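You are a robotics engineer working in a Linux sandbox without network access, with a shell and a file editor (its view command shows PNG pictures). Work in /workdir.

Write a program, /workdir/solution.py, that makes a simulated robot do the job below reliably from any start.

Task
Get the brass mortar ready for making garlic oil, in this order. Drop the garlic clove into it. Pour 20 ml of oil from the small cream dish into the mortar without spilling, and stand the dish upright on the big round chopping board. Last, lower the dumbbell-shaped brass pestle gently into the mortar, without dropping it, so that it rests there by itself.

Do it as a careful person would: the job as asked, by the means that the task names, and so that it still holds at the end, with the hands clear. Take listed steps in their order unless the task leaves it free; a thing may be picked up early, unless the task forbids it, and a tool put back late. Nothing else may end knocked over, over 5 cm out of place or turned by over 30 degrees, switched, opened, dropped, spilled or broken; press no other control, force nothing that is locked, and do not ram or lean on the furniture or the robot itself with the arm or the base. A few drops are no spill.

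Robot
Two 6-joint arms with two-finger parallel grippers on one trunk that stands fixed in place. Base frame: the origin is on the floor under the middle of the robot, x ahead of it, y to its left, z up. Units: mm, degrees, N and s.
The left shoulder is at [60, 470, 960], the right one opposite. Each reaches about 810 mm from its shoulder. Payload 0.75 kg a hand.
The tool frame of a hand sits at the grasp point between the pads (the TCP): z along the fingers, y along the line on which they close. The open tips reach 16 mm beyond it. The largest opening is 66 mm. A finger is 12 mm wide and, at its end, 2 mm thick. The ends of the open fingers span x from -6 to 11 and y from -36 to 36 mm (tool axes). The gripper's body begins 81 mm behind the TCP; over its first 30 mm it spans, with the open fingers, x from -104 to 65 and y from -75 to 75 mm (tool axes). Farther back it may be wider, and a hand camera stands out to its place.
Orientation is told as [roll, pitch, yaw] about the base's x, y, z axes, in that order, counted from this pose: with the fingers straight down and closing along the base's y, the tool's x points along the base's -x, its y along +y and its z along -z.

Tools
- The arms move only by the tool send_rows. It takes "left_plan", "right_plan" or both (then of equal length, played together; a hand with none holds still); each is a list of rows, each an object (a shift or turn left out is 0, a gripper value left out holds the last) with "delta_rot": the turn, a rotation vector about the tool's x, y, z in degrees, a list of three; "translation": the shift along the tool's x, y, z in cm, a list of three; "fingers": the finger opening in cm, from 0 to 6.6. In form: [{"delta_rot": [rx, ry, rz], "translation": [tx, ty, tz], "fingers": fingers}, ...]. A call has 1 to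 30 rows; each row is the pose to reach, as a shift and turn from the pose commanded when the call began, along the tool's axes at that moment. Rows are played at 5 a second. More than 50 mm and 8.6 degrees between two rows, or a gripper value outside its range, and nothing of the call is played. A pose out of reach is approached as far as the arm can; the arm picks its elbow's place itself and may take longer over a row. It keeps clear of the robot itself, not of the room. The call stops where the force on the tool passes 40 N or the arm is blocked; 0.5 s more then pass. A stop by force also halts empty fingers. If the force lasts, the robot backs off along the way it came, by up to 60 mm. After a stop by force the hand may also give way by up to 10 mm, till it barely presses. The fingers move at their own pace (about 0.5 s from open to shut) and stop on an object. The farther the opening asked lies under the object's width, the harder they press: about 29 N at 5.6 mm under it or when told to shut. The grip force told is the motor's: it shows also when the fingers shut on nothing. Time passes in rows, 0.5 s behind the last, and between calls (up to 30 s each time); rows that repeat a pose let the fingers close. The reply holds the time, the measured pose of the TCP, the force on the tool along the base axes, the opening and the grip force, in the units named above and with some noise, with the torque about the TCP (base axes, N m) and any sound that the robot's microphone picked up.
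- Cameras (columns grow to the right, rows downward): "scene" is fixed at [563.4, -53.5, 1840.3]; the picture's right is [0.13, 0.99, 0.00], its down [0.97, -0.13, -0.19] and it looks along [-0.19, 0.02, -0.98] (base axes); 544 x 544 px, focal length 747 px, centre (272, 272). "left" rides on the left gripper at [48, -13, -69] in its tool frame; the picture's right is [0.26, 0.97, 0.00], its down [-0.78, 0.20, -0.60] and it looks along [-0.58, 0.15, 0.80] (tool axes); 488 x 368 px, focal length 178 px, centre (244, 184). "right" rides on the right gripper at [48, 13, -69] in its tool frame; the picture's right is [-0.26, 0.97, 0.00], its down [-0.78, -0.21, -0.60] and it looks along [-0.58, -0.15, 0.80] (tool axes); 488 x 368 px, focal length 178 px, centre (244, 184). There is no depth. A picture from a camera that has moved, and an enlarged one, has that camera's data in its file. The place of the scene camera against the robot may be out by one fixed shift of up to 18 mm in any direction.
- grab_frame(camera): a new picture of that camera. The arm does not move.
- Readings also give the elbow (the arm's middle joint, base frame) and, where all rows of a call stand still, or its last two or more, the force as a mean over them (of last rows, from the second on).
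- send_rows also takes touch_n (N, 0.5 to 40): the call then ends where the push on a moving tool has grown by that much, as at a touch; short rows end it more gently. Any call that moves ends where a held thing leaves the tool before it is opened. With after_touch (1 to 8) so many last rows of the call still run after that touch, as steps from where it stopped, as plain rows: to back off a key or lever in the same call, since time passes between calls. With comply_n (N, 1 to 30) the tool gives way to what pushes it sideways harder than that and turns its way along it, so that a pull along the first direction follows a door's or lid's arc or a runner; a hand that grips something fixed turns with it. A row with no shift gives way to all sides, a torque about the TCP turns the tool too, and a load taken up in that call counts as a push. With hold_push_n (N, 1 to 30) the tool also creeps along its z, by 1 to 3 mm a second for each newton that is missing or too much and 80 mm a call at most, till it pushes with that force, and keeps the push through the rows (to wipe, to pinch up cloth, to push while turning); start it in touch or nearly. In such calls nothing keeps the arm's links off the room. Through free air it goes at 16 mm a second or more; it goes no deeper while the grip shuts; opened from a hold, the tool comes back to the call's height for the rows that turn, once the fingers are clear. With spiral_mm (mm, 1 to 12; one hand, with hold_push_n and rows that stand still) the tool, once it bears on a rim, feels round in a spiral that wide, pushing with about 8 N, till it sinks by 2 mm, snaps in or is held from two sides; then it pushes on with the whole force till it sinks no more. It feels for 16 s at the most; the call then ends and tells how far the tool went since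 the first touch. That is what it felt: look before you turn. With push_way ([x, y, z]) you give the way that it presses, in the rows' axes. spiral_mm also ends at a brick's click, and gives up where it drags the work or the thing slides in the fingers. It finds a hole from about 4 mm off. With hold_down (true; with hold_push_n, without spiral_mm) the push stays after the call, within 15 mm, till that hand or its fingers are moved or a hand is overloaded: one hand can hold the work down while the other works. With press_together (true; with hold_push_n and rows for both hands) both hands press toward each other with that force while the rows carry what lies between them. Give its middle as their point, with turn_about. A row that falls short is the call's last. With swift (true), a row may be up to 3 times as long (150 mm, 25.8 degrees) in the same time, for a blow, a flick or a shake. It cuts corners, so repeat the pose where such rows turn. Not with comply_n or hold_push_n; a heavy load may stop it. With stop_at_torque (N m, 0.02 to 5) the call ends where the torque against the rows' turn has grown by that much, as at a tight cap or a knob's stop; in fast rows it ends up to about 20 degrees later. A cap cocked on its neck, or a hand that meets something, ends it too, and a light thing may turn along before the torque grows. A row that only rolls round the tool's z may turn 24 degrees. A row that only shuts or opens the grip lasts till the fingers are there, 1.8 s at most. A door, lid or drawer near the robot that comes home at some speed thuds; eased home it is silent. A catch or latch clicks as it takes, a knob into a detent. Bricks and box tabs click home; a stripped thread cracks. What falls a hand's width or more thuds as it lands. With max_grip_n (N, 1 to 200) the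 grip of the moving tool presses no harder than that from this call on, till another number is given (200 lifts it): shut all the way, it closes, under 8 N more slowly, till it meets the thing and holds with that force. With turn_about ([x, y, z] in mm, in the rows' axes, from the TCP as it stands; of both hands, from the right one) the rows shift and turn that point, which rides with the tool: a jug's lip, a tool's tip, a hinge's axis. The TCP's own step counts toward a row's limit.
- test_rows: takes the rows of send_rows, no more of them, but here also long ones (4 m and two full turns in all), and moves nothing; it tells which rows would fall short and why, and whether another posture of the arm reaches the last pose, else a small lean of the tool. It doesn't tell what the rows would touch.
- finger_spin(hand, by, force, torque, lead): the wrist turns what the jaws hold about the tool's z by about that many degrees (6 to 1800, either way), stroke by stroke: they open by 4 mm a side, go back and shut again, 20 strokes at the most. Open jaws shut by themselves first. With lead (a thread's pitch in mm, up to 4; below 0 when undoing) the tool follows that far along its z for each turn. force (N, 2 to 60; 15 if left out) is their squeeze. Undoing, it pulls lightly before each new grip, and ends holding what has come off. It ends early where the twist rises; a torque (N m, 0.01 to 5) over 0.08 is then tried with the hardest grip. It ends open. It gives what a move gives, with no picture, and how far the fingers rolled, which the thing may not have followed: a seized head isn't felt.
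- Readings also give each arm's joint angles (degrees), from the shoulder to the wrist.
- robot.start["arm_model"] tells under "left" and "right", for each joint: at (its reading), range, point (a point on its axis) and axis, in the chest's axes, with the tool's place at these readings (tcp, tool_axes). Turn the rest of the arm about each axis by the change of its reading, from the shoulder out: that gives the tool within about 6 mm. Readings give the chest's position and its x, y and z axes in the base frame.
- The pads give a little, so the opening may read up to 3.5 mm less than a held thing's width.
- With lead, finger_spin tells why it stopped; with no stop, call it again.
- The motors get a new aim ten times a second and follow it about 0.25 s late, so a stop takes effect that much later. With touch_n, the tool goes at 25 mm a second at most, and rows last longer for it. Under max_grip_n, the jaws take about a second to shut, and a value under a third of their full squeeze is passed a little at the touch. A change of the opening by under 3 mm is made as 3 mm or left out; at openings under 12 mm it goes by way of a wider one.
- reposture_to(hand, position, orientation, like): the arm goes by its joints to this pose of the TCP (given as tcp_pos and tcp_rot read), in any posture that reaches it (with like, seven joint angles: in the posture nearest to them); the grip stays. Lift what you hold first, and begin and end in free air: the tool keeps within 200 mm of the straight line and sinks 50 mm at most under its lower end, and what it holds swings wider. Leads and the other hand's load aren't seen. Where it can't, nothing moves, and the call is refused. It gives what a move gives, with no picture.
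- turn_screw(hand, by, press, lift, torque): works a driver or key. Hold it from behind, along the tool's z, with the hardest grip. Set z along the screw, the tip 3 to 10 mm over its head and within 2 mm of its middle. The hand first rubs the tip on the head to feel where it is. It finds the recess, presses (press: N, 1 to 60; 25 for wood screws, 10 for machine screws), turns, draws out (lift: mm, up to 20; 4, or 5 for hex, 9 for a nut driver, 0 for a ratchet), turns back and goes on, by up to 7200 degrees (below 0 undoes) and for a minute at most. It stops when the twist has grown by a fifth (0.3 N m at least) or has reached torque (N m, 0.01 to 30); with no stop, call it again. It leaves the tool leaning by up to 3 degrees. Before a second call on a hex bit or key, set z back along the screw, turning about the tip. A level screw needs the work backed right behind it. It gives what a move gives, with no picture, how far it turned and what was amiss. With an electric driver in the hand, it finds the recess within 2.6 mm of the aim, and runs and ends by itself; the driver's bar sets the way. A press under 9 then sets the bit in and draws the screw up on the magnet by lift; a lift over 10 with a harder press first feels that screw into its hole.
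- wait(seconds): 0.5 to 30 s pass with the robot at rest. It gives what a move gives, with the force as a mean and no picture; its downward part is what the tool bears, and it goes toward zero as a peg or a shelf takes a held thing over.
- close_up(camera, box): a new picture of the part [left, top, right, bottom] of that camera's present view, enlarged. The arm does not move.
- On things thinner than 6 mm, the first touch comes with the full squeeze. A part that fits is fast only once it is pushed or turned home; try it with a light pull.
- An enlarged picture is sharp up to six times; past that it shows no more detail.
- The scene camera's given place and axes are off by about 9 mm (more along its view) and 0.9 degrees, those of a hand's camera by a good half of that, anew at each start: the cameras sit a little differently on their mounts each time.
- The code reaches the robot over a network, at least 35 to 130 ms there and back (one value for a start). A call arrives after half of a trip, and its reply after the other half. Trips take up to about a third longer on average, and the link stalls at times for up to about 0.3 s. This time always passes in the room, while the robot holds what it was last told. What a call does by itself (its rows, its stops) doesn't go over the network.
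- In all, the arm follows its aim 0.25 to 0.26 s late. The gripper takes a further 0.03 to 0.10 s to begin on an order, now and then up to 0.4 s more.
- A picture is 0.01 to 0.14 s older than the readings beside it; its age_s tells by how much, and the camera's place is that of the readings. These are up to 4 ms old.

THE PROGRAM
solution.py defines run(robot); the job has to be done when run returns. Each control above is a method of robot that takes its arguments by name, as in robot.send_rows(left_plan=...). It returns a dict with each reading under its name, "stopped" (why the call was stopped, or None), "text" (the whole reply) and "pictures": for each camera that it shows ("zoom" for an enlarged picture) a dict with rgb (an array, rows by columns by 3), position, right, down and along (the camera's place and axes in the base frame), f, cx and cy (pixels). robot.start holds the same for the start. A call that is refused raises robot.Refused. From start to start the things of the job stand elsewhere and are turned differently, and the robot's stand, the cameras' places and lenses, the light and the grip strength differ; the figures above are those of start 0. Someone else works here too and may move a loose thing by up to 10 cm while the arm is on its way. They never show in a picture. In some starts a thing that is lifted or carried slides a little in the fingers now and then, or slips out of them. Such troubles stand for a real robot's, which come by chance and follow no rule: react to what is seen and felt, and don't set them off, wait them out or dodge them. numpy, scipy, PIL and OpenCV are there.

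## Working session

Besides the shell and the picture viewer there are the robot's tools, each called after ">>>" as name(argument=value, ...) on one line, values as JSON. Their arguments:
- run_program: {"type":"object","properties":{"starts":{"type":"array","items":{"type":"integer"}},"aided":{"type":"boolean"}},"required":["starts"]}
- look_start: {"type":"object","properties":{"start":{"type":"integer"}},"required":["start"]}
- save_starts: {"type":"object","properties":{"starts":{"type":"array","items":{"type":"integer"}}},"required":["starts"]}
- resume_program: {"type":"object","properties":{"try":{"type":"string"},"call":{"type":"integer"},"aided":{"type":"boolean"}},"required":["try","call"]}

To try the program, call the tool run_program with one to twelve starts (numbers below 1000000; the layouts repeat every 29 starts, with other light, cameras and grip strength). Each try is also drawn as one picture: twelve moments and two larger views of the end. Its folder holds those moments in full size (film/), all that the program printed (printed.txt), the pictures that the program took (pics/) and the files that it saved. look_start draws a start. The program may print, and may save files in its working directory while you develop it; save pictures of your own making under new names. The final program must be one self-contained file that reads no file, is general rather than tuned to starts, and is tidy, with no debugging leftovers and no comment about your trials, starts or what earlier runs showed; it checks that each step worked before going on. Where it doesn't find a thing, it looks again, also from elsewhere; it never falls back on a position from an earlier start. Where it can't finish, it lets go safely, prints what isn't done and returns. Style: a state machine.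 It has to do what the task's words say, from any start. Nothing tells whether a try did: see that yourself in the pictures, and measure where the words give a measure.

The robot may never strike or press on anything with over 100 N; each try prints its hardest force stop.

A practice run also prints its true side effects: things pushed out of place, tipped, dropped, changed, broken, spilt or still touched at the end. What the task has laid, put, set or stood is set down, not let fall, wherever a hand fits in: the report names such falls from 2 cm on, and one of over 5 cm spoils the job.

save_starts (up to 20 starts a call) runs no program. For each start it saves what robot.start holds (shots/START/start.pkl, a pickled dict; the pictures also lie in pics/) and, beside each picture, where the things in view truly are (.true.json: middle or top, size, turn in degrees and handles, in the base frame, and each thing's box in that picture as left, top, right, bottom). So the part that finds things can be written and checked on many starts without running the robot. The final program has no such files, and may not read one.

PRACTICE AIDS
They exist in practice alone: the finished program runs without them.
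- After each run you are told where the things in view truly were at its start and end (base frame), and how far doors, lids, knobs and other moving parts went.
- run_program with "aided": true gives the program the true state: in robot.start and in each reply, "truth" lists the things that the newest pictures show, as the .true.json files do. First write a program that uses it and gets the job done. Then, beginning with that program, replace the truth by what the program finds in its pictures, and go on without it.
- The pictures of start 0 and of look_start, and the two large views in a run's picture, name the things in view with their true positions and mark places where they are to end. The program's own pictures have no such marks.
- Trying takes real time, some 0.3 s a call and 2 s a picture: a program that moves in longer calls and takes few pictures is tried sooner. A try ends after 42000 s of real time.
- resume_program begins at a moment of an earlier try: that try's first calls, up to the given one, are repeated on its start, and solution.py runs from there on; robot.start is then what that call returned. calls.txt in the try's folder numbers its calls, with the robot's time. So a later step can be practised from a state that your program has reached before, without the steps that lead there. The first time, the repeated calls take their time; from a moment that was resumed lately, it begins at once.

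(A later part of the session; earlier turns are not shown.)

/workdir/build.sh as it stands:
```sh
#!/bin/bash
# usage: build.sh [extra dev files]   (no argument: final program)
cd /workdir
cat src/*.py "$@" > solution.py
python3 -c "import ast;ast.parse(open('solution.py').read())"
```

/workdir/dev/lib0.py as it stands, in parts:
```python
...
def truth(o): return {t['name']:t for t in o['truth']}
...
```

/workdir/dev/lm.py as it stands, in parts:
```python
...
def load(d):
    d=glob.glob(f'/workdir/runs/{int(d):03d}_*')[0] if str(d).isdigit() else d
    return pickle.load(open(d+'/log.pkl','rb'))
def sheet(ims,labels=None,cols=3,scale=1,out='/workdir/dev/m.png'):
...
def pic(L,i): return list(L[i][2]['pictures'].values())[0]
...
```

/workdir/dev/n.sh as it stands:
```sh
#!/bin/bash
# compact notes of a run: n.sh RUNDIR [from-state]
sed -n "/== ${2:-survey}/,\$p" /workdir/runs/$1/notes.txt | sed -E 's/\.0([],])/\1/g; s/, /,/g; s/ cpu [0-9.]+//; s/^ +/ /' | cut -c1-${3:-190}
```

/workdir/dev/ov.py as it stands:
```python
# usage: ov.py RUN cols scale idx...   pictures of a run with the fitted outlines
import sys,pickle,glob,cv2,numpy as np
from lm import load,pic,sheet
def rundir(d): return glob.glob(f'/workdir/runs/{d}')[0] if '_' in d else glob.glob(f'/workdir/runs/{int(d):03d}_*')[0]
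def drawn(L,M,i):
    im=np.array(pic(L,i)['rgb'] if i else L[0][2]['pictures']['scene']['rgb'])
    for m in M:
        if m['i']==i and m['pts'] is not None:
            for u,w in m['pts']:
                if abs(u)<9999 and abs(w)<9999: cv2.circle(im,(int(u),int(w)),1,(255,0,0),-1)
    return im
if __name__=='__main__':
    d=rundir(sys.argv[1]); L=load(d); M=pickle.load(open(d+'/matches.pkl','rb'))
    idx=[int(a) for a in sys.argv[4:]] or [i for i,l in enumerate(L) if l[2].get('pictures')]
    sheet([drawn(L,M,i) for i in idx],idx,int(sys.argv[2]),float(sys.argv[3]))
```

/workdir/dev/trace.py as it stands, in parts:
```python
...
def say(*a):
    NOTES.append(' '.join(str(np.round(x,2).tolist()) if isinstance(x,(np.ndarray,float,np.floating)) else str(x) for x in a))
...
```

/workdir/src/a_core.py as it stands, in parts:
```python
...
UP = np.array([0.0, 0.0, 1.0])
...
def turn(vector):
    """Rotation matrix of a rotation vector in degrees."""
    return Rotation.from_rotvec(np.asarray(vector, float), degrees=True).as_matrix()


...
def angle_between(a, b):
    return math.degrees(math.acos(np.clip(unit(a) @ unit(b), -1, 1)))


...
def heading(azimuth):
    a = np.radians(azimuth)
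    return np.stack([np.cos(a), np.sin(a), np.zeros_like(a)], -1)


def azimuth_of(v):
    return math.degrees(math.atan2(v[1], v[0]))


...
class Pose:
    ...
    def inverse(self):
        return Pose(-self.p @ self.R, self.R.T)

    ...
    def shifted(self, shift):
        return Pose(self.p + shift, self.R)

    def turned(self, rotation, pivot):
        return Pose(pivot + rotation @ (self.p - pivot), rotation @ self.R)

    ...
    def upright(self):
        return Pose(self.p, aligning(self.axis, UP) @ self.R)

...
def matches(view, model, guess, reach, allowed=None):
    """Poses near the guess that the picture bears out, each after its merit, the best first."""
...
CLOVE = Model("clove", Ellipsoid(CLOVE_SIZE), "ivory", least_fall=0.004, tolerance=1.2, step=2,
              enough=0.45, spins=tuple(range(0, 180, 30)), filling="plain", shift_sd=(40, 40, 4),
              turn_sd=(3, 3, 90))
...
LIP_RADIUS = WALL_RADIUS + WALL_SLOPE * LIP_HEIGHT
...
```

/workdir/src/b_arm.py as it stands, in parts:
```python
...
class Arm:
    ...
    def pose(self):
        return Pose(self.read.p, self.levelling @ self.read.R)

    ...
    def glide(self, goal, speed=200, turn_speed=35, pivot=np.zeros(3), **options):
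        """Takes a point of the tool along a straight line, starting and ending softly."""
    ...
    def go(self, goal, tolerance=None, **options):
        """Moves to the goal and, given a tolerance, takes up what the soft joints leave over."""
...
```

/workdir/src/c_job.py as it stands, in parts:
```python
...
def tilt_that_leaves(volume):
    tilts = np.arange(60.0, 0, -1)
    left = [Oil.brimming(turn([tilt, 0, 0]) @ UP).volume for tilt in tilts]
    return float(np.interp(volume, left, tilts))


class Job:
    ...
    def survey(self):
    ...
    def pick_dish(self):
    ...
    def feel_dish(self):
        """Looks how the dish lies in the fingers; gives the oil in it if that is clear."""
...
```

View /workdir/dev/m.png

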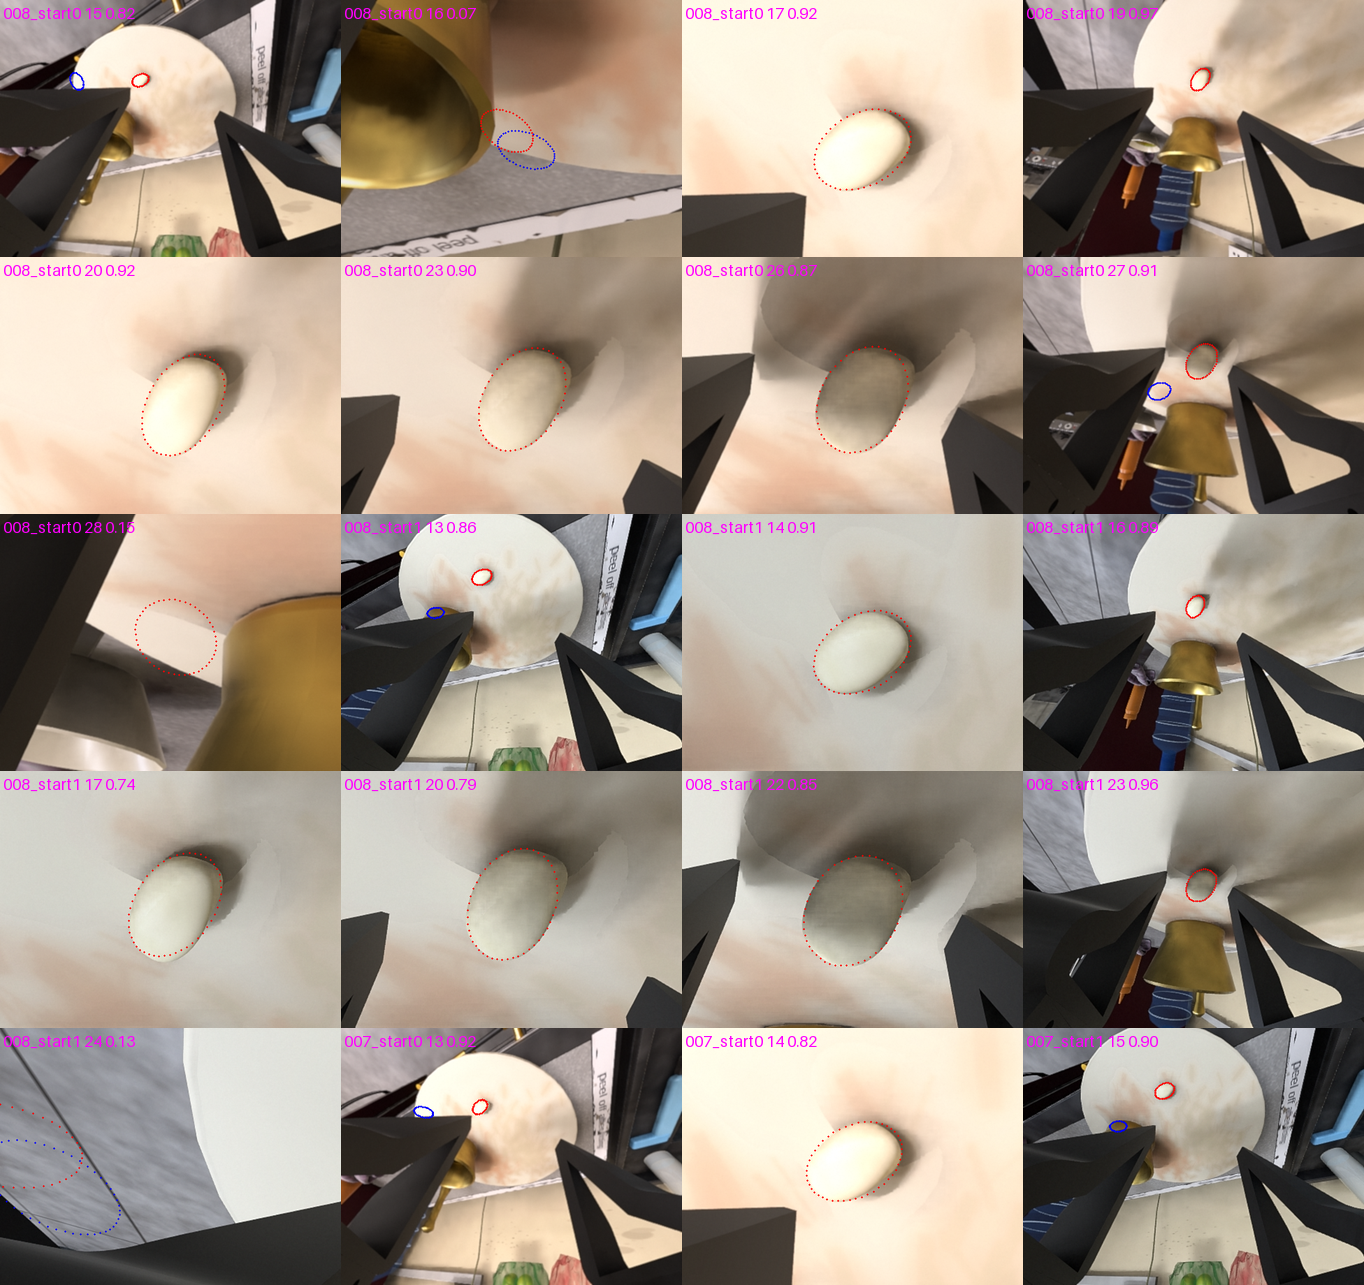

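```bash
cd /workdir && sed -i 's/enough=0.45, spins=tuple(range(0, 180, 30))/enough=0.55, spins=tuple(range(0, 180, 30))/' src/a_core.py && ./build.sh dev/trace.py
```

```text
(no output)
```

>>> run_program(starts=[0,1], aided=true)

```text
start 0: the program ran to its end; ended at 26 s after 39 calls; force stops 0; side effects: garlic clove is still touched; picture: runs/009_start0/film.png
truly, at the start (base frame, mm): garlic clove middle [433.0, 65.0, 874.0], turned -88.0 degrees; brass mortar middle [495.0, -55.0, 905.0], turned -90.0 degrees; oil dish middle [423.0, -219.0, 867.0], turned -95.0 degrees; chopping board middle [535.0, 35.0, 858.0], turned -90.0 degrees; pestle middle [605.0, -200.0, 934.0], turned -90.0 degrees; dish rag middle [429.0, -396.0, 868.0], its own corners [[469.0, -329.0, 854.0], [434.0, -416.0, 853.0], [364.0, -448.0, 826.0], [360.0, -304.0, 844.0]], 32% lying open; chilli squeeze bottle middle [455.0, -498.0, 955.0], turned -90.0 degrees; bag clip middle [611.0, -200.0, 1473.0], turned -90.0 degrees
truly, at the end (base frame, mm): garlic clove middle [483.0, -46.0, 986.0], turned -57.0 degrees; brass mortar middle [495.0, -55.0, 905.0], turned -90.0 degrees; oil dish middle [423.0, -219.0, 867.0], turned -95.0 degrees; chopping board middle [535.0, 35.0, 858.0], turned -90.0 degrees; pestle middle [605.0, -200.0, 934.0], turned -90.0 degrees; cabinet drawer middle [499.0, 83.0, 688.0], slid to 0.0 (shut 0.0, open 260.0); carrier bag middle [796.0, -20.0, 1236.0], turned -90.0 degrees; dish rag middle [429.0, -396.0, 868.0], its own corners [[469.0, -329.0, 854.0], [434.0, -416.0, 853.0], [364.0, -448.0, 826.0], [360.0, -304.0, 844.0]], 32% lying open; carrier bag middle [806.0, 53.0, 1229.0], turned -77.0 degrees;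 chilli squeeze bottle middle [455.0, -498.0, 955.0], turned -90.0 degrees; bag clip middle [611.0, -200.0, 1473.0], turned -90.0 degrees
truly, parts that move: cabinet drawer slides from 0 (shut) to 260 (open) mm: 0 at the start, 0 to 0 on the way, 0 at the end
Traceback (most recent call last):
  File "solution.py", line 1092, in run
    try: _run(r)
         ~~~~^^^
  File "solution.py", line 1054, in run
    state()
    ~~~~~^^
  File "solution.py", line 865, in drop_clove
    arm.go(release(lean), tolerance=3, speed=60)
    ~~~~~~^^^^^^^^^^^^^^^^^^^^^^^^^^^^^^^^^^^^^^
  File "solution.py", line 638, in go
    raise Setback(f"the {self.side} arm cannot reach there")
<run_path>.Setback: the left arm cannot reach there

start 1: the program ran to its end; ended at 141 s after 114 calls; force stops 0; side effects: oil dish is still touched; picture: runs/009_start1/film.png
truly, at the start (base frame, mm): garlic clove middle [483.0, 115.0, 874.0], turned -88.0 degrees; brass mortar middle [545.0, -5.0, 905.0], turned -90.0 degrees; oil dish middle [606.0, -257.0, 867.0], turned 73.0 degrees; chopping board middle [585.0, 85.0, 858.0], turned -90.0 degrees; pestle middle [655.0, -150.0, 934.0], turned -90.0 degrees; dish rag middle [479.0, -346.0, 868.0], its own corners [[519.0, -279.0, 854.0], [484.0, -366.0, 853.0], [414.0, -398.0, 826.0], [410.0, -254.0, 844.0]], 32% lying open
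truly, at the end (base frame, mm): garlic clove middle [544.0, 21.0, 890.0], turned 19.0 degrees; brass mortar middle [545.0, -5.0, 905.0], turned -90.0 degrees; oil dish middle [473.0, -42.0, 970.0], turned 114.0 degrees; chopping board middle [585.0, 85.0, 858.0], turned -90.0 degrees; pestle middle [655.0, -150.0, 934.0], turned -90.0 degrees; dish rag middle [479.0, -346.0, 868.0], its own corners [[519.0, -279.0, 854.0], [484.0, -366.0, 853.0], [414.0, -398.0, 826.0], [410.0, -254.0, 844.0]], 32% lying open; cabinet drawer middle [549.0, 133.0, 688.0], slid to 0.0 (shut 0.0, open 260.0); chilli squeeze bottle middle [505.0, -448.0, 955.0], turned -90.0 degrees; water jug middle [695.0, -422.0, 1015.0], turned -90.0 degrees; sink scraper middle [628.0, 396.0, 859.0], turned -88.0 degrees
truly, parts that move: cabinet drawer slides from 0 (shut) to 260 (open) mm: 0 at the start, 0 to 0 on the way, 0 at the end; tall cabinet door turns from 0 (shut) to 88 (open) degrees: 0 at the start, 0 to 0 on the way, 0 at the end
Traceback (most recent call last):
  File "solution.py", line 1092, in run
    try: _run(r)
         ~~~~^^^
  File "solution.py", line 1054, in run
    state()
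    ~~~~~^^
  File "solution.py", line 979, in set_dish
    self.travel(arm, goal.shifted(UP * 100) @ self.in_hand.inverse(), speed=70, turn_speed=15)
    ~~~~~~~~~~~^^^^^^^^^^^^^^^^^^^^^^^^^^^^^^^^^^^^^^^^^^^^^^^^^^^^^^^^^^^^^^^^^^^^^^^^^^^^^^^
  File "solution.py", line 798, in travel
    arm.go(goal, **options)
    ~~~~~~^^^^^^^^^^^^^^^^^
  File "solution.py", line 638, in go
    raise Setback(f"the {self.side} arm cannot reach there")
<run_path>.Setback: the right arm cannot reach there
```

```bash
cd /workdir; dev/n.sh 009_start0 pick_clove 200 | tail -32; echo; dev/n.sh 009_start1 drop_clove 200
```

```text
 #23 l n1 d [2.3,-1.5,1.9] -> [433.3,61.4,888] [0.2,-25.2,-81.6] F [3.2,-2.1,4.9] op 50.1 0.0 q [42,32,81,21,49,-51]  t 13.2
 #24 l n1 d [1.8,-0.4,-0.3] -> [433,61.7,887.6] [0.4,-25.1,-82] F [-1.5,0.6,5.8] op 50.1 0.3 q [42,32,81,21,49,-51]  t 13.9
 ? #25 clove reach 12 merit [0.9] [432.6,63,877.2] moved [-0.4,1.8,1] tilt 0.13
 #26 l n1 d [2.6,-0.3,-2.2] -> [432.9,61.9,887.6] [0.3,-25.2,-82.3] F [10.9,-11.6,6.7] op 50.1 0.0 q [42,32,81,21,49,-52]  t 14.8
 #27 l n1 d [2.4,-0.2,-2.1] -> [432.3,62.9,887.6] [0,-25.3,-81.9] F [16,-17,5.8] op 50.4 1.2 q [42,32,81,21,49,-52]  t 15.5
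 #28 l n1 d [1.4,0.3,-1.6] -> [431.1,64.5,887.7] [-0.1,-25.1,-81.9] F [15.5,-17.1,5.7] op 50.4 1.0 q [42,31,82,21,49,-52]  t 16.2
 ? #29 clove reach 12 merit [0.83] [432.5,62.7,877.3] moved [-0.1,-0.3,0.1] tilt 0.16
 #30 l n2 d [0,0,0] -> [434.2,70.9,887.5] [-0.3,-24.5,-80.7] F [9.1,-6.3,5.9] op 17.4 6.5 q [41,31,82,20,50,-51]  t 19.9
 #31 l n6 d [-24.9,-0.3,-54.6] -> [429.1,74.2,920.1] [-2.7,-21.8,-79.7] F [0.2,-0.2,-9.7] op 17.4 6.2 q [41,29,78,18,59,-46]  t 21.7
== drop_clove
 #32 l n4 d [6.4,-35.3,-46.6] -> [393.6,90.7,969.7] [-0.1,-29.2,-66] F [14.2,-13.4,0.5] op 17.4 6.7 q [45,14,95,15,45,-29]  t 23.1
 #33 l n4 d [-73,-0.8,0.6] -> [415.1,35.8,1021.6] [0.1,-37.8,-50.5] F [-10.7,15.5,-4.5] op 17.4 6.0 q [51,17,83,0,42,1]  t 24.4
 ? #34 mortar reach 50 merit [0.38] [496.5,-57.8,871.6] moved [18.3,-19.4,5.6] tilt 1.39
 ? #35 mortar reach 12 merit [0.35] [490.8,-50.1,882] moved [-5.7,7.8,10.3] tilt 2.23
 ? #36 mortar reach 140.0 merit [0.4,0.15,0.07,0.04,0.02,0.01] [496.3,-58.4,871] moved [18.1,-20,5] tilt 1.34
 ? #37 mortar reach 12 merit [0.36] [489.9,-49.1,884.1] moved [-6.5,9.3,13.1] tilt 2.58
 #38 l n4 d [-60.9,0.4,76.8] -> [476.5,-38.8,998.1] [1.3,-38.5,-51.2] F [-16.6,21.3,-6.3] op 17.4 6.4 q [51,38,52,-2,51,1]  t 26.3
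 ? #39 mortar reach 12 merit [0.43] [491.3,-51.6,870] moved [6.8,-5.7,-9.4] tilt 2.28
Traceback (most recent call last):
 File "solution.py",line 1092,in run
 try: _run(r)
 ~~~~^^^
 File "solution.py",line 1054,in run
 state()
 ~~~~~^^
 File "solution.py",line 865,in drop_clove
 arm.go(release(lean),tolerance=3,speed=60)
 ~~~~~~^^^^^^^^^^^^^^^^^^^^^^^^^^^^^^^^^^^^^^
 File "solution.py",line 638,in go
 raise Setback(f"the {self.side} arm cannot reach there")
<run_path>.Setback: the left arm cannot reach there


== drop_clove
 #24 l n5 d [-59.2,-7.6,-61.9] -> [488.6,92.2,1009.2] [-3.1,-34.6,-60.6] F [19.9,-13.6,3.4] op 17.3 6.3 q [36,23,74,21,54,-34]  t 22.9
 #25 l n5 d [-17.3,-8,19.6] -> [494,64.4,1002.9] [-4.9,-43.9,-39.4] F [17.4,-14.8,0.7] op 17.3 5.7 q [42,21,83,6,32,-3]  t 24.5
 ? #26 mortar reach 50 merit [0.46] [552.5,3.5,866.5] moved [-9,1.2,0.5] tilt 0.49
 ? #27 mortar reach 12 merit [0.43] [552.6,3.8,866.9] moved [0.1,0.3,0.4] tilt 0.45
 #28 l n3 d [-37.4,-4.7,62.8] -> [538.9,15.7,1000.3] [-4.4,-45.5,-39.5] F [-18.6,18.2,-5.6] op 17.3 6.3 q [43,35,62,3,38,0]  t 26.5
 #29 l n3 d [8.5,0.2,14.6] -> [541.7,10.8,985.4] [-4.5,-44.1,-39.9] F [-20.1,19.2,-4.8] op 17.3 5.8 q [43,37,60,4,39,-1]  t 27.8
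 ? #30 mortar reach 12 merit [0.78] [548.1,2.8,867.5] moved [-3.7,-0.3,0.7] tilt 0.36
 #31 l n6 d [2,0.7,40.7] -> [561.7,-8.2,955.1] [-4.5,-43.8,-39.8] F [-22.7,22,-4.1] op 17.3 6.3 q [43,46,50,4,41,-1]  t 29.8
 #33 l n2 d [0,0,0] -> [561.1,-9.4,955.2] [-5.3,-43.8,-39.3] F [-15.4,13.5,-0.9] op 34.3 0.0 q [43,46,50,4,41,-1]  t 31.2
 #34 l n5 d [-5.8,-3.3,-63.7] -> [534.9,15.6,984.6] [-5.2,-42.6,-39.3] F [20.4,-18.6,0.7] op 34.3 0.0 q [43,36,61,4,40,-1]  t 32.9
 #36 l n17 d [198,76.4,-374.4] -> [298.3,355,1128.9] [-4.1,-15.7,-42.2] F [10.3,-6.6,6.8] op 34.3 0.1 q [18,-25,103,10,90,-24]  t 37.2
== pick_dish
 #38 r n22 d [-284.2,-122.1,180.5] -> [538.4,-255.9,994.7] [30,11.1,-92.7] F [-4.9,-2.6,2.9] op 65.9 0.1 q [26,14,90,-8,45,126]  t 42.4
 cal right [-1.79,-0.24,7.05] 0.6
 ? #40 dish reach 60 merit [0.96] [605.9,-255.7,884.3] moved [-21.3,-5.7,1.6] tilt 1.63
 ? #41 dish reach 12 merit [0.93] [606.3,-255.7,884.2] moved [0.4,-0,-0.1] tilt 0.9
 #42 r n8 d [-14.3,-36.1,60.5] -> [540.2,-257.1,926.6] [30.8,9.7,-93.1] F [2.7,1.6,7.2] op 65.9 0.1 q [27,18,97,-13,34,132]  t 45.4
 #43 r n1 d [-0,-4.5,1.8] -> [538.3,-257.1,922.8] [30.4,9.6,-93.1] F [2.7,1.5,6.7] op 65.9 0.1 q [27,19,98,-13,34,132]  t 46.2
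 ? #44 dish reach 12 merit [0.82] [604.8,-252.9,883.9] moved [-0.8,1.2,0.1] tilt 0.4
 #45 r n3 d [2.4,-2.2,24.4] -> [544.2,-253.5,895.7] [29.9,9,-92.3] F [-14.3,-7.5,2.2] op 25.9 0.1 q [27,22,97,-14,31,132]  t 47.6
 #46 r n1 d [2.9,6.8,-2.2] -> [549.5,-252.3,900] [30.9,9.2,-92.5] F [-14,-6.9,2.5] op 25.9 0.0 q [27,22,96,-15,31,132]  t 48.5
 ? #47 dish reach 12 merit [0.77] [604.6,-253.5,883.5] moved [0.1,-0.7,-0.1] tilt 0.12
 #48 r n3 d [0.4,-0,18.8] -> [558.2,-247,885.2] [30.8,9.5,-92.6] F [-14.8,-5.7,3] op 25.9 0.1 q [27,26,95,-15,29,133]  t 50.0
 #49 r n1 d [-2.8,0.7,1.1] -> [560.9,-248.5,885.5] [30.9,9.5,-92.6] F [-16,-6.8,0] op 25.9 0.1 q [26,26,94,-15,29,133]  t 50.9
 #50 r n1 d [-1.5,-1.9,0.1] -> [561.3,-249,885.6] [31,9.3,-92.6] F [-1.9,0.7,5.4] op 25.9 0.0 q [26,26,94,-15,29,133]  t 51.7
 #51 r n1 d [-1,-2.4,0] -> [560.8,-249.4,884.1] [31.2,9.3,-92.4] F [3.4,2.8,5.7] op 25.9 0.1 q [26,26,95,-15,29,133]  t 52.6
 #52 r n1 d [-0.4,-1.2,-0.9] -> [560.3,-250.9,883.5] [31.1,9.2,-93.1] F [1.6,0.1,2.8] op 25.9 0.2 q [26,26,95,-16,29,134]  t 53.5
 #53 r n1 d [1.2,-0.7,-1] -> [558.1,-250.7,881.3] [30.5,9.4,-93.2] F [3.8,2.8,2.5] op 25.9 0.0 q [26,26,95,-15,29,134]  t 54.3
 #54 r n1 d [1.5,2.3,-1.8] -> [557.2,-250.6,881] [30.3,8.8,-92.4] F [-4.2,-2.6,-0.6] op 25.9 0.1 q [26,26,95,-15,30,132]  t 55.2
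 ? #55 dish reach 12 merit [0.77] [604.4,-253.6,883.8] moved [-0.2,-0.1,0.4] tilt 0.17
 #56 r n1 d [1.3,3.3,-2] -> [557,-250.8,881] [30.2,8.7,-92.4] F [-10.8,-5.6,-2.8] op 25.9 0.1 q [26,26,95,-15,30,132]  t 56.3
 #57 r n1 d [1.5,3.4,-1.9] -> [558.6,-251,882] [30.6,9,-93] F [-5.2,-3.3,-1.6] op 25.9 0.0 q [26,26,95,-16,29,134]  t 57.1
 #58 r n1 d [1.5,1.5,-1.8] -> [559.5,-250,882.9] [30.9,9.3,-93] F [0.6,-0.1,-1.5] op 25.9 0.1 q [26,26,95,-16,29,134]  t 58.1
 #59 r n1 d [0.4,0.4,-1.6] -> [559.1,-249.8,883.1] [30.7,9.1,-92.8] F [-6.5,-4.2,-5.5] op 25.9 0.1 q [27,26,95,-16,29,133]  t 58.9
 ? #60 dish reach 12 merit [0.76] [604.8,-253.7,883.7] moved [0.4,-0.1,-0.1] tilt 0.11
 ~ #61 oil 53.86 dish tilt 0.0 oil tilt 0.51 off 0.51
 #62 r n2 d [0,0,0] -> [559,-248.7,884.9] [30.7,8.8,-92.4] F [-5.9,-3.9,-0.9] op 4.9 6.7 q [27,26,94,-16,30,133]  t 62.1
 #63 r n2 d [0,0,0] -> [559.1,-248.3,885.2] [30.7,8.9,-92.5] F [-2.7,-0.7,-0.6] op 4.3 22.8 q [27,26,94,-15,30,133]  t 63.2
 ? #64 dish reach 6 merit [0.81] [602.1,-251.9,884.4] moved [-2.7,0,-1.5] tilt 0.82
 ? #64 dish reach 6 merit [0.8] [602.4,-251.9,884.2] moved [-2.4,-7.5,-2.8] tilt 0.71
 ? #64 dish reach 6 merit [0.78] [602.3,-251.9,884.1] moved [-1.3,7.5,0.2] tilt 0.78
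 ~ #64 oil 54.03 dish tilt 0.82 oil tilt 0.22 off 0.84
 #65 r n6 d [4.6,15.1,-25.4] -> [556.4,-248.6,901.9] [29.6,8.6,-92.5] F [1.1,-1,-11.2] op 4.3 23.7 q [27,24,93,-13,34,131]  t 65.4
 ? #66 dish reach 6 merit [0.74] [600.3,-252.9,900.5] moved [0.9,-0.8,-0.2] tilt 1.87
 ? #66 dish reach 6 merit [0.74] [600.6,-252.9,900.3] moved [1.1,-7.8,-1.4] tilt 1.78
 ? #66 dish reach 6 merit [0.73] [599.9,-253,900.9] moved [1.7,6,1.9] tilt 2.03
 ~ #66 oil 42.5 dish tilt 1.87 oil tilt 2.7 off 1.14
== pour
way (np.float64(39.0867830597452),90) 44.09 [20.034822533518458,16.344878476520833]
 #67 r n14 d [16.3,53.3,-94] -> [556.2,-250.2,1010.6] [32.4,8.1,-92.5] F [1.2,-0.5,-11.1] op 4.3 22.9 q [27,16,84,-13,48,128]  t 69.2
 #68 r n12 d [61.9,-45.2,-19.8] -> [512,-185.1,1017] [32.3,7.6,-70] F [17.3,10.1,1.1] op 4.3 23.2 q [32,14,86,0,47,105]  t 72.3
 #69 r n15 d [110.4,49.5,53.2] -> [535.3,-57.2,1032.5] [32.7,7.1,-46.9] F [-22.5,-19,-9.2] op 4.3 23.3 q [38,36,48,10,64,86]  t 76.0
 ? #70 dish reach 6 merit [0.86] [568.3,-28,1032.3] moved [-1.1,1.1,-1.6] tilt 1.43
 ? #70 dish reach 6 merit [0.86] [568.4,-27.8,1032.1] moved [4.1,-3.9,-2.7] tilt 1.5
 ? #70 dish reach 6 merit [0.85] [567.8,-28.6,1032.9] moved [-5.6,6.4,0.8] tilt 1.17
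 ~ #70 oil 54.1 dish tilt 1.5 oil tilt 0.77 off 0.85
 ? #71 mortar reach 40 merit [1] [541.7,-3,869] moved [-7,-6.2,1.4] tilt 0.37
 ? #72 mortar reach 12 merit [1] [541.5,-3.1,869.8] moved [-0.2,-0,0.8] tilt 0.37
 #73 r n6 d [-6.3,-21.1,21.2] -> [533.8,-59.8,986.1] [30.9,7.6,-48.6] F [18.6,15.7,4.2] op 4.3 22.9 q [38,36,56,10,58,86]  t 78.5
 #74 r n3 d [0.3,5.7,-16] -> [531.5,-62.1,995.5] [31.5,7.7,-48.9] F [24.2,19.1,4.5] op 4.3 23.2 q [38,35,57,10,57,86]  t 79.8
 #75 r n1 d [-0.7,3.7,-6.3] -> [532.2,-64.4,1002.4] [32.3,7.7,-49.1] F [21.1,18.3,3.3] op 4.3 22.9 q [38,34,58,10,57,86]  t 80.6
 ? #76 dish reach 6 merit [0.83] [566.1,-37.2,1000.9] moved [-0.2,-0.9,0.1] tilt 0.37
 ? #76 dish reach 6 merit [0.85] [566.5,-36.7,1000.2] moved [5.1,-5.5,-1.4] tilt 0.11
 ? #76 dish reach 6 merit [0.82] [566.3,-37,1000.5] moved [-3.9,5.1,1.3] tilt 0.14
 ~ #76 oil 43.07 dish tilt 0.11 oil tilt 0.78 off 0.89
 ? #77 mortar reach 12 merit [0.59] [539.9,-4.4,869.4] moved [-1.4,-0.3,-0.1] tilt 0.49
 #78 r n10 d [3.1,0.2,1.4] -> [531.3,-64.6,1007.9] [32.1,-7.5,-49.3] F [-5,-8.2,-9.5] op 4.3 22.5 q [43,34,57,-9,58,93]  t 83.7
 #79 r n8 d [5,-0.5,4.2] -> [529.3,-59.5,1020.2] [33.1,-13.5,-49] F [-11.9,-12.9,-5.8] op 4.3 22.9 q [46,34,55,-16,59,95]  t 86.0
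 #80 r n7 d [3.7,-8.7,13.2] -> [529.6,-59.6,1008.1] [31.9,-15.5,-48.9] F [-8.6,-10.1,-2.6] op 4.3 23.7 q [46,35,55,-18,59,96]  t 88.0
TILT 22.55 22.43 {'name': 'oil dish','centre': [570,-40,992],'size': [94,94,34],'yaw': 114,'tilt': 23,'foot_top_z': [954,1029]}
 #83 r n15 d [-4.6,0.5,-1.4] -> [530.4,-61.7,1002] [31.1,6.6,-48.6] F [-7.4,-4.8,-3.8] op 4.3 22.7 q [39,35,55,8,59,87]  t 94.6
 ? #85 dish reach 6 merit [0.78] [565.2,-33.4,999.2] moved [0.9,0.2,0.2] tilt 1.18
 ? #85 dish reach 6 merit [0.79] [564.9,-33.8,999.8] moved [5.4,-5.2,-0.1] tilt 1.44
 ? #85 dish reach 6 merit [0.77] [564.9,-33.8,999.7] moved [-3.3,5.5,2.3] tilt 1.35
 ~ #85 oil 45.51 dish tilt 1.44 oil tilt 1.5 off 0.71
POURED 8.35 bias 1.54
 #86 r n2 d [-1.7,0.5,-0.7] -> [532.5,-62.4,996.4] [31.8,7.4,-47.6] F [16.7,14.3,4.6] op 4.3 23.4 q [38,35,57,10,58,85]  t 97.6
 #87 r n1 d [1,2.4,-5.8] -> [533.2,-63.1,996.2] [31.8,7.3,-48] F [14.6,11.2,-0.4] op 4.3 23.0 q [38,35,57,10,57,85]  t 98.5
 #88 r n1 d [1.9,2.4,-5.9] -> [532,-64.2,997.3] [31.9,7.4,-48.1] F [25.2,18,3.7] op 4.3 23.1 q [38,34,58,10,57,85]  t 99.5
 #89 r n1 d [1.8,3.2,-4.1] -> [531.3,-63.9,1001.6] [32.5,7.1,-48] F [22.2,16.5,2.5] op 4.3 22.6 q [38,34,58,10,57,85]  t 100.4
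 ? #90 dish reach 6 merit [0.83] [565,-36.3,1001] moved [-0.7,-0.6,0.4] tilt 0.18
 ? #90 dish reach 6 merit [0.8] [565.4,-35.8,1000.4] moved [4.7,-5.1,-1.1] tilt 0.36
 ? #90 dish reach 6 merit [0.82] [565.1,-36.2,1000.8] moved [-4.5,5.4,1.9] tilt 0.06
 ~ #90 oil 45.57 dish tilt 0.18 oil tilt 0.18 off 0.13
 ? #91 mortar reach 12 merit [0.64] [544.8,-1.2,865.8] moved [4.3,2.3,-4.1] tilt 0.36
 #92 r n11 d [1.7,3.4,7.7] -> [533.7,-58.5,1022.6] [34,-10.5,-48.4] F [-19,-19.4,-8] op 4.3 23.7 q [44,34,54,-12,58,92]  t 103.8
 #93 r n9 d [5.8,-11.6,20.2] -> [534.5,-56.9,999.2] [31.4,-16.4,-48.5] F [-18.7,-21,-7.3] op 4.3 23.4 q [46,37,54,-19,60,95]  t 106.3
 #94 r n6 d [1.5,0.2,-0.3] -> [533.2,-54.7,1000.6] [31.6,-18.1,-48.2] F [-1.8,-3,1.4] op 4.3 23.6 q [47,37,54,-21,60,96]  t 108.1
 #95 r n2 d [-0.5,-1.3,1.2] -> [533.5,-54.8,999.3] [31.4,-18.6,-48.2] F [2,0.2,3.8] op 4.3 22.6 q [47,37,54,-22,60,96]  t 109.2
TILT 25.14 25.29 {'name': 'oil dish','centre': [574,-36,982],'size': [94,94,34],'yaw': 115,'tilt': 26,'foot_top_z': [943,1022]}
 #98 r n16 d [-6.8,1.4,-3.9] -> [534.6,-57.7,990] [30.6,6.3,-47.9] F [-8.5,-5.9,-8] op 4.3 23.2 q [39,37,54,8,59,86]  t 116.0
 ? #100 dish reach 6 merit [0.75] [568.7,-29.8,988.1] moved [0.7,0.1,0] tilt 1.69
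 ? #100 dish reach 6 merit [0.74] [569,-29.5,987.8] moved [5.8,-4.6,-1.2] tilt 1.65
 ? #100 dish reach 6 merit [0.79] [568.6,-30.1,988.3] moved [-3.4,5.6,1.8] tilt 1.74
 ~ #100 oil 36.9 dish tilt 1.74 oil tilt 2.2 off 0.69
POURED 16.96 bias 1.3
 #101 r n2 d [-1.3,4.2,-7.2] -> [538,-58.3,987.3] [31.6,7.5,-47.8] F [25.9,20.2,2.6] op 4.3 22.8 q [38,37,55,10,58,85]  t 119.0
 #102 r n2 d [1.9,3.8,-10.2] -> [536.3,-59.5,998.5] [32.8,7.3,-47.1] F [24.5,19.8,2.7] op 4.3 22.6 q [38,35,56,11,57,84]  t 120.1
 ? #103 dish reach 6 merit [0.77] [569.7,-31.5,997.5] moved [-0.3,0.1,-0.8] tilt 0.07
 ? #103 dish reach 6 merit [0.75] [569.8,-31.4,997.4] moved [4.7,-4.9,-1.8] tilt 0.1
 ? #103 dish reach 6 merit [0.74] [569.4,-31.9,997.9] moved [-4.6,5.4,1.3] tilt 0.37
 ~ #103 oil 36.98 dish tilt 0.07 oil tilt 0.7 off 0.63
 ? #104 mortar reach 12 merit [0.52] [541.4,-3.8,870] moved [-3.2,-3.4,3.8] tilt 0.09
 #105 r n12 d [3,-2.1,-5] -> [532.3,-61.8,1002.1] [31.9,-12.1,-48.3] F [22.7,21.9,4.4] op 4.3 23.6 q [44,35,56,-14,58,93]  t 123.6
 #106 r n8 d [3,1.1,-1.6] -> [529.1,-61.8,1008.6] [31.4,-17.8,-48] F [-4.7,-7.3,-7.8] op 4.3 22.9 q [47,35,56,-20,60,95]  t 125.8
 #107 r n6 d [3.3,0,4.7] -> [528.3,-59.1,1013.2] [32.2,-19.5,-48.3] F [-5.5,-5.5,-3.4] op 4.3 22.6 q [47,34,56,-23,60,96]  t 127.8
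 #108 r n4 d [2.6,-3.8,8.4] -> [529.1,-58.1,1012.7] [32.3,-19.9,-48.2] F [-17.5,-21.1,-7.1] op 4.3 22.4 q [48,35,55,-23,60,96]  t 129.3
TILT 26.44 26.49 {'name': 'oil dish','centre': [570,-38,998],'size': [94,94,34],'yaw': 114,'tilt': 27,'foot_top_z': [957,1039]}
 #111 r n17 d [-4.5,-2.8,4] -> [533.1,-60.1,1004.7] [32.1,6.1,-47.7] F [-1.2,-0.7,-0.5] op 4.3 23.4 q [39,35,55,8,58,86]  t 136.2
 ? #113 dish reach 6 merit [0.64] [566.6,-32.7,1003.8] moved [-0.2,-0.3,0.5] tilt 0.64
 ? #113 dish reach 6 merit [0.65] [567,-32.2,1003.3] moved [5,-4.8,-0.9] tilt 0.64
 ? #113 dish reach 6 merit [0.65] [566.3,-33,1004.2] moved [-4.3,5,2.5] tilt 0.74
 ~ #113 oil 33.36 dish tilt 0.74 oil tilt 1.33 off 1.14
POURED 20.5 bias 1.14
== set_dish
set [-58.7,123.95,32.7] 4.42 7.67
 #114 r n11 d [63.1,-69,-34.1] -> [435.8,-64.8,990] [30.9,6.4,-50.3] F [16.8,16.4,0.4] op 4.3 23.1 q [46,19,83,3,46,97]  t 141.1
Traceback (most recent call last):
 File "solution.py",line 1092,in run
 try: _run(r)
 ~~~~^^^
 File "solution.py",line 1054,in run
 state()
 ~~~~~^^
 File "solution.py",line 979,in set_dish
 self.travel(arm,goal.shifted(UP * 100) @ self.in_hand.inverse(),speed=70,turn_speed=15)
 ~~~~~~~~~~~^^^^^^^^^^^^^^^^^^^^^^^^^^^^^^^^^^^^^^^^^^^^^^^^^^^^^^^^^^^^^^^^^^^^^^^^^^^^^^^
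 File "solution.py",line 798,in travel
 arm.go(goal,**options)
 ~~~~~~^^^^^^^^^^^^^^^^^
 File "solution.py",line 638,in go
 raise Setback(f"the {self.side} arm cannot reach there")
<run_path>.Setback: the right arm cannot reach there
```

View /workdir/runs/009_start1/film.png

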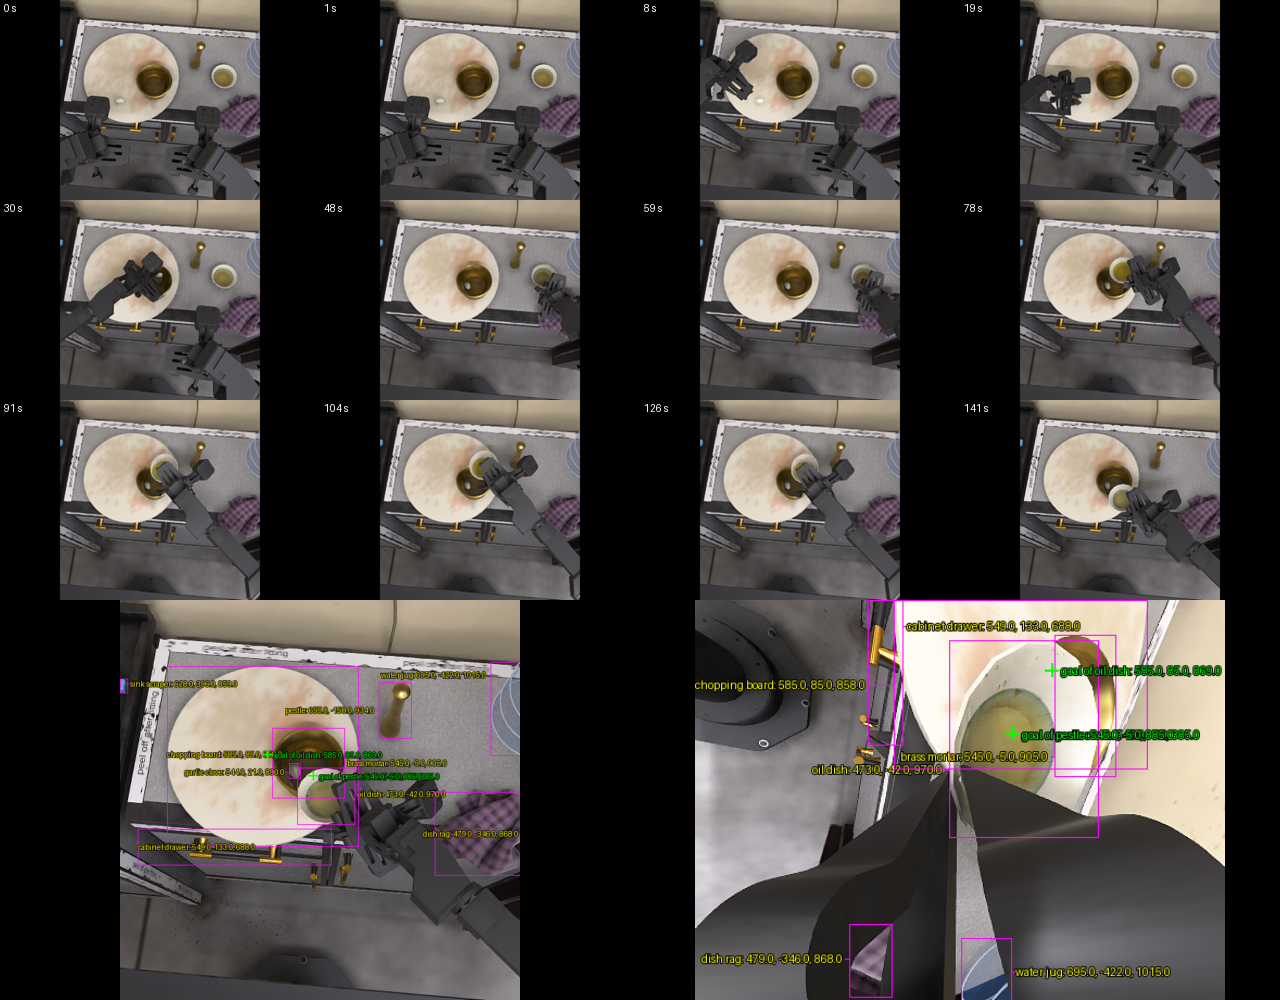

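```bash
cd /workdir/dev && cat > ovo.py <<'E'
# usage: ovo.py RUN cols scale [idx]  oil gauge pictures
import sys,pickle
from ov import *
d=rundir(sys.argv[1]); L=load(d); M=[m for m in pickle.load(open(d+'/matches.pkl','rb')) if m['name']=='oil']
if len(sys.argv)>4: M=[m for m in M if str(m['i']) in sys.argv[4:]]
ims=[]
for m in M:
    im=np.array(pic(L,m['i'])['rgb'])
    if m['pts'] is not None:
        for u,w in m['pts'][::3]: cv2.circle(im,(int(u),int(w)),1,(255,0,0),-1)
    ims.append(im)
sheet(ims,[f"{m['i']} {m['volume'] or 0:.1f}" for m in M],int(sys.argv[2]),float(sys.argv[3]))
E
python3 ovo.py 009_start1 3 0.95 61 64 66 70 76 85 100 103 113
```

```text
(no output)
```

View /workdir/dev/m.png

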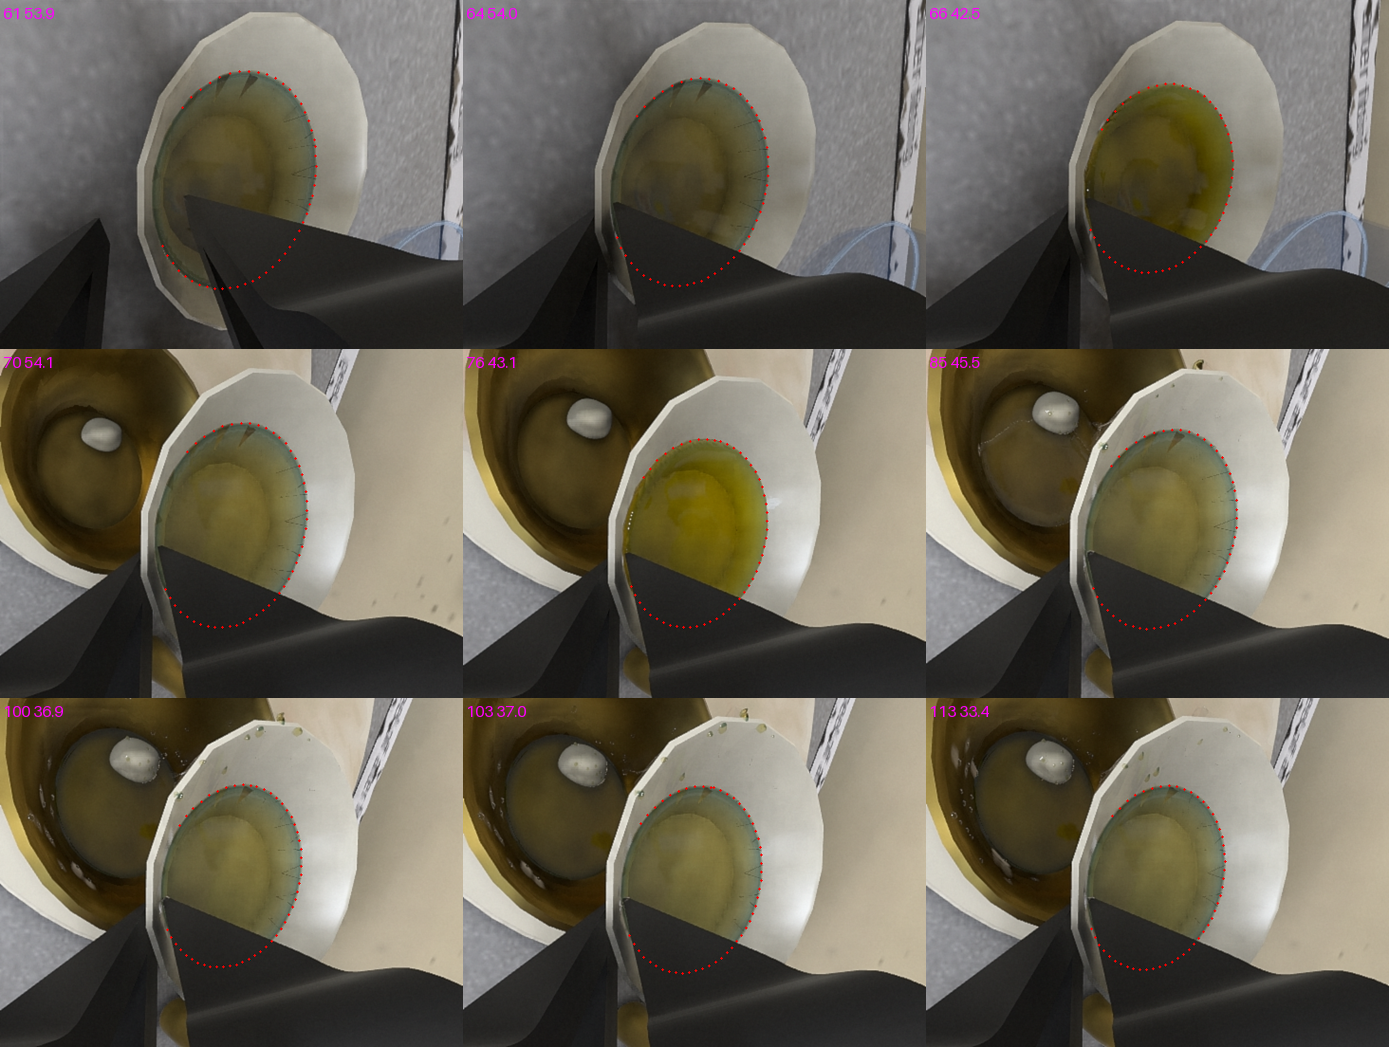

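```bash
cd /workdir && cat > dev/e2.py <<'E'

def run(robot):
    job=Job(robot); job.survey(); job.pick_dish(); arm=job.right
    def look(tag):
        for k in range(3):
            o=job.feel_dish(); say(tag,k,o and o.volume,'t',ROBOT.t); robot.wait(seconds=1)
        return o.volume
    v0=look('before')
    dish=(arm.pose@job.in_hand).upright()
    az=azimuth_of(dish.p-arm.pose.p); toward=heading(az+90); lip=dish.p+toward*LIP_RADIUS
    def at(t): return dish.shifted(UP*15).turned(turn(np.cross(UP,toward)*t),lip+UP*15)@job.in_hand.inverse()
    arm.go(at(0),tolerance=4,speed=40)
    tilt=tilt_that_leaves(v0-20)+1.2 if ROBOT.truth['oil dish']['centre'][0]<500 else 65
    arm.glide(at(tilt-6),speed=40,turn_speed=10); arm.glide(at(tilt),speed=40,turn_speed=3); arm.glide(at(tilt),speed=40,turn_speed=3)
    robot.wait(seconds=4); say('reached',angle_between((arm.pose@job.in_hand).axis,UP),ROBOT.truth['oil dish'])
    arm.glide(at(0),speed=40,turn_speed=10)
    print('gauge before',v0)
    try: print('gauge after',look('after'))
    except Exception as e: print('no gauge',e)
E
./build.sh dev/e2.py dev/trace.py
```

```text
(no output)
```

>>> run_program(starts=[0,1], aided=true)

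```text
start 0: the program ran to its end; ended at 52 s after 49 calls; force stops 0; side effects: spilled 24 ml or g; oil dish is still touched; something was spilt; picture: runs/010_start0/film.png
truly, at the start (base frame, mm): garlic clove middle [433.0, 65.0, 874.0], turned -88.0 degrees; brass mortar middle [495.0, -55.0, 905.0], turned -90.0 degrees; oil dish middle [423.0, -219.0, 867.0], turned -95.0 degrees; chopping board middle [535.0, 35.0, 858.0], turned -90.0 degrees; pestle middle [605.0, -200.0, 934.0], turned -90.0 degrees; dish rag middle [429.0, -396.0, 868.0], its own corners [[469.0, -329.0, 854.0], [434.0, -416.0, 853.0], [364.0, -448.0, 826.0], [360.0, -304.0, 844.0]], 32% lying open; chilli squeeze bottle middle [455.0, -498.0, 955.0], turned -90.0 degrees; bag clip middle [611.0, -200.0, 1473.0], turned -90.0 degrees
truly, at the end (base frame, mm): garlic clove middle [433.0, 65.0, 874.0], turned -88.0 degrees; brass mortar middle [495.0, -55.0, 905.0], turned -90.0 degrees; oil dish middle [412.0, -219.0, 903.0], turned -90.0 degrees; chopping board middle [535.0, 35.0, 858.0], turned -90.0 degrees; pestle middle [605.0, -200.0, 934.0], turned -90.0 degrees; dish rag middle [429.0, -396.0, 868.0], its own corners [[469.0, -329.0, 854.0], [434.0, -416.0, 853.0], [364.0, -448.0, 826.0], [360.0, -304.0, 844.0]], 32% lying open; water jug middle [645.0, -472.0, 1015.0], turned -90.0 degrees; cabinet drawer middle [499.0, 83.0, 688.0], slid to 0.0 (shut 0.0, open 260.0)
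truly, parts that move: cabinet drawer slides from 0 (shut) to 260 (open) mm: 0 at the start, 0 to 0 on the way, 0 at the end; tall cabinet door turns from 0 (shut) to 88 (open) degrees: 0 at the start, 0 to 0 on the way, 0 at the end
gauge before 45.86245808323496
gauge after 20.939708817629224

start 1: the program ran to its end; ended at 66 s after 43 calls; force stops 0; side effects: spilled 50 ml or g; oil dish is still touched; something was spilt; picture: runs/010_start1/film.png
truly, at the start (base frame, mm): garlic clove middle [483.0, 115.0, 874.0], turned -88.0 degrees; brass mortar middle [545.0, -5.0, 905.0], turned -90.0 degrees; oil dish middle [606.0, -257.0, 867.0], turned 73.0 degrees; chopping board middle [585.0, 85.0, 858.0], turned -90.0 degrees; pestle middle [655.0, -150.0, 934.0], turned -90.0 degrees; dish rag middle [479.0, -346.0, 868.0], its own corners [[519.0, -279.0, 854.0], [484.0, -366.0, 853.0], [414.0, -398.0, 826.0], [410.0, -254.0, 844.0]], 32% lying open
truly, at the end (base frame, mm): garlic clove middle [483.0, 115.0, 874.0], turned -88.0 degrees; brass mortar middle [545.0, -5.0, 905.0], turned -90.0 degrees; oil dish middle [602.0, -261.0, 868.0], turned 69.0 degrees; chopping board middle [585.0, 85.0, 858.0], turned -90.0 degrees; pestle middle [655.0, -150.0, 934.0], turned -90.0 degrees; dish rag middle [479.0, -346.0, 868.0], its own corners [[519.0, -279.0, 854.0], [484.0, -366.0, 853.0], [414.0, -398.0, 826.0], [410.0, -254.0, 844.0]], 32% lying open; chilli squeeze bottle middle [505.0, -448.0, 955.0], turned -90.0 degrees; water jug middle [695.0, -422.0, 1015.0], turned -90.0 degrees; cabinet drawer middle [549.0, 133.0, 688.0], slid to 0.0 (shut 0.0, open 260.0); tall cabinet door middle [444.0, -271.0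, 466.0], turned to 0.0 degrees (shut 0.0, open 88.0)
truly, parts that move: cabinet drawer slides from 0 (shut) to 260 (open) mm: 0 at the start, 0 to 0 on the way, 0 at the end; tall cabinet door turns from 0 (shut) to 88 (open) degrees: 0 at the start, 0 to 0 on the way, 0 at the end
gauge before 54.11184006552801
no gauge the dish is not in the fingers
```

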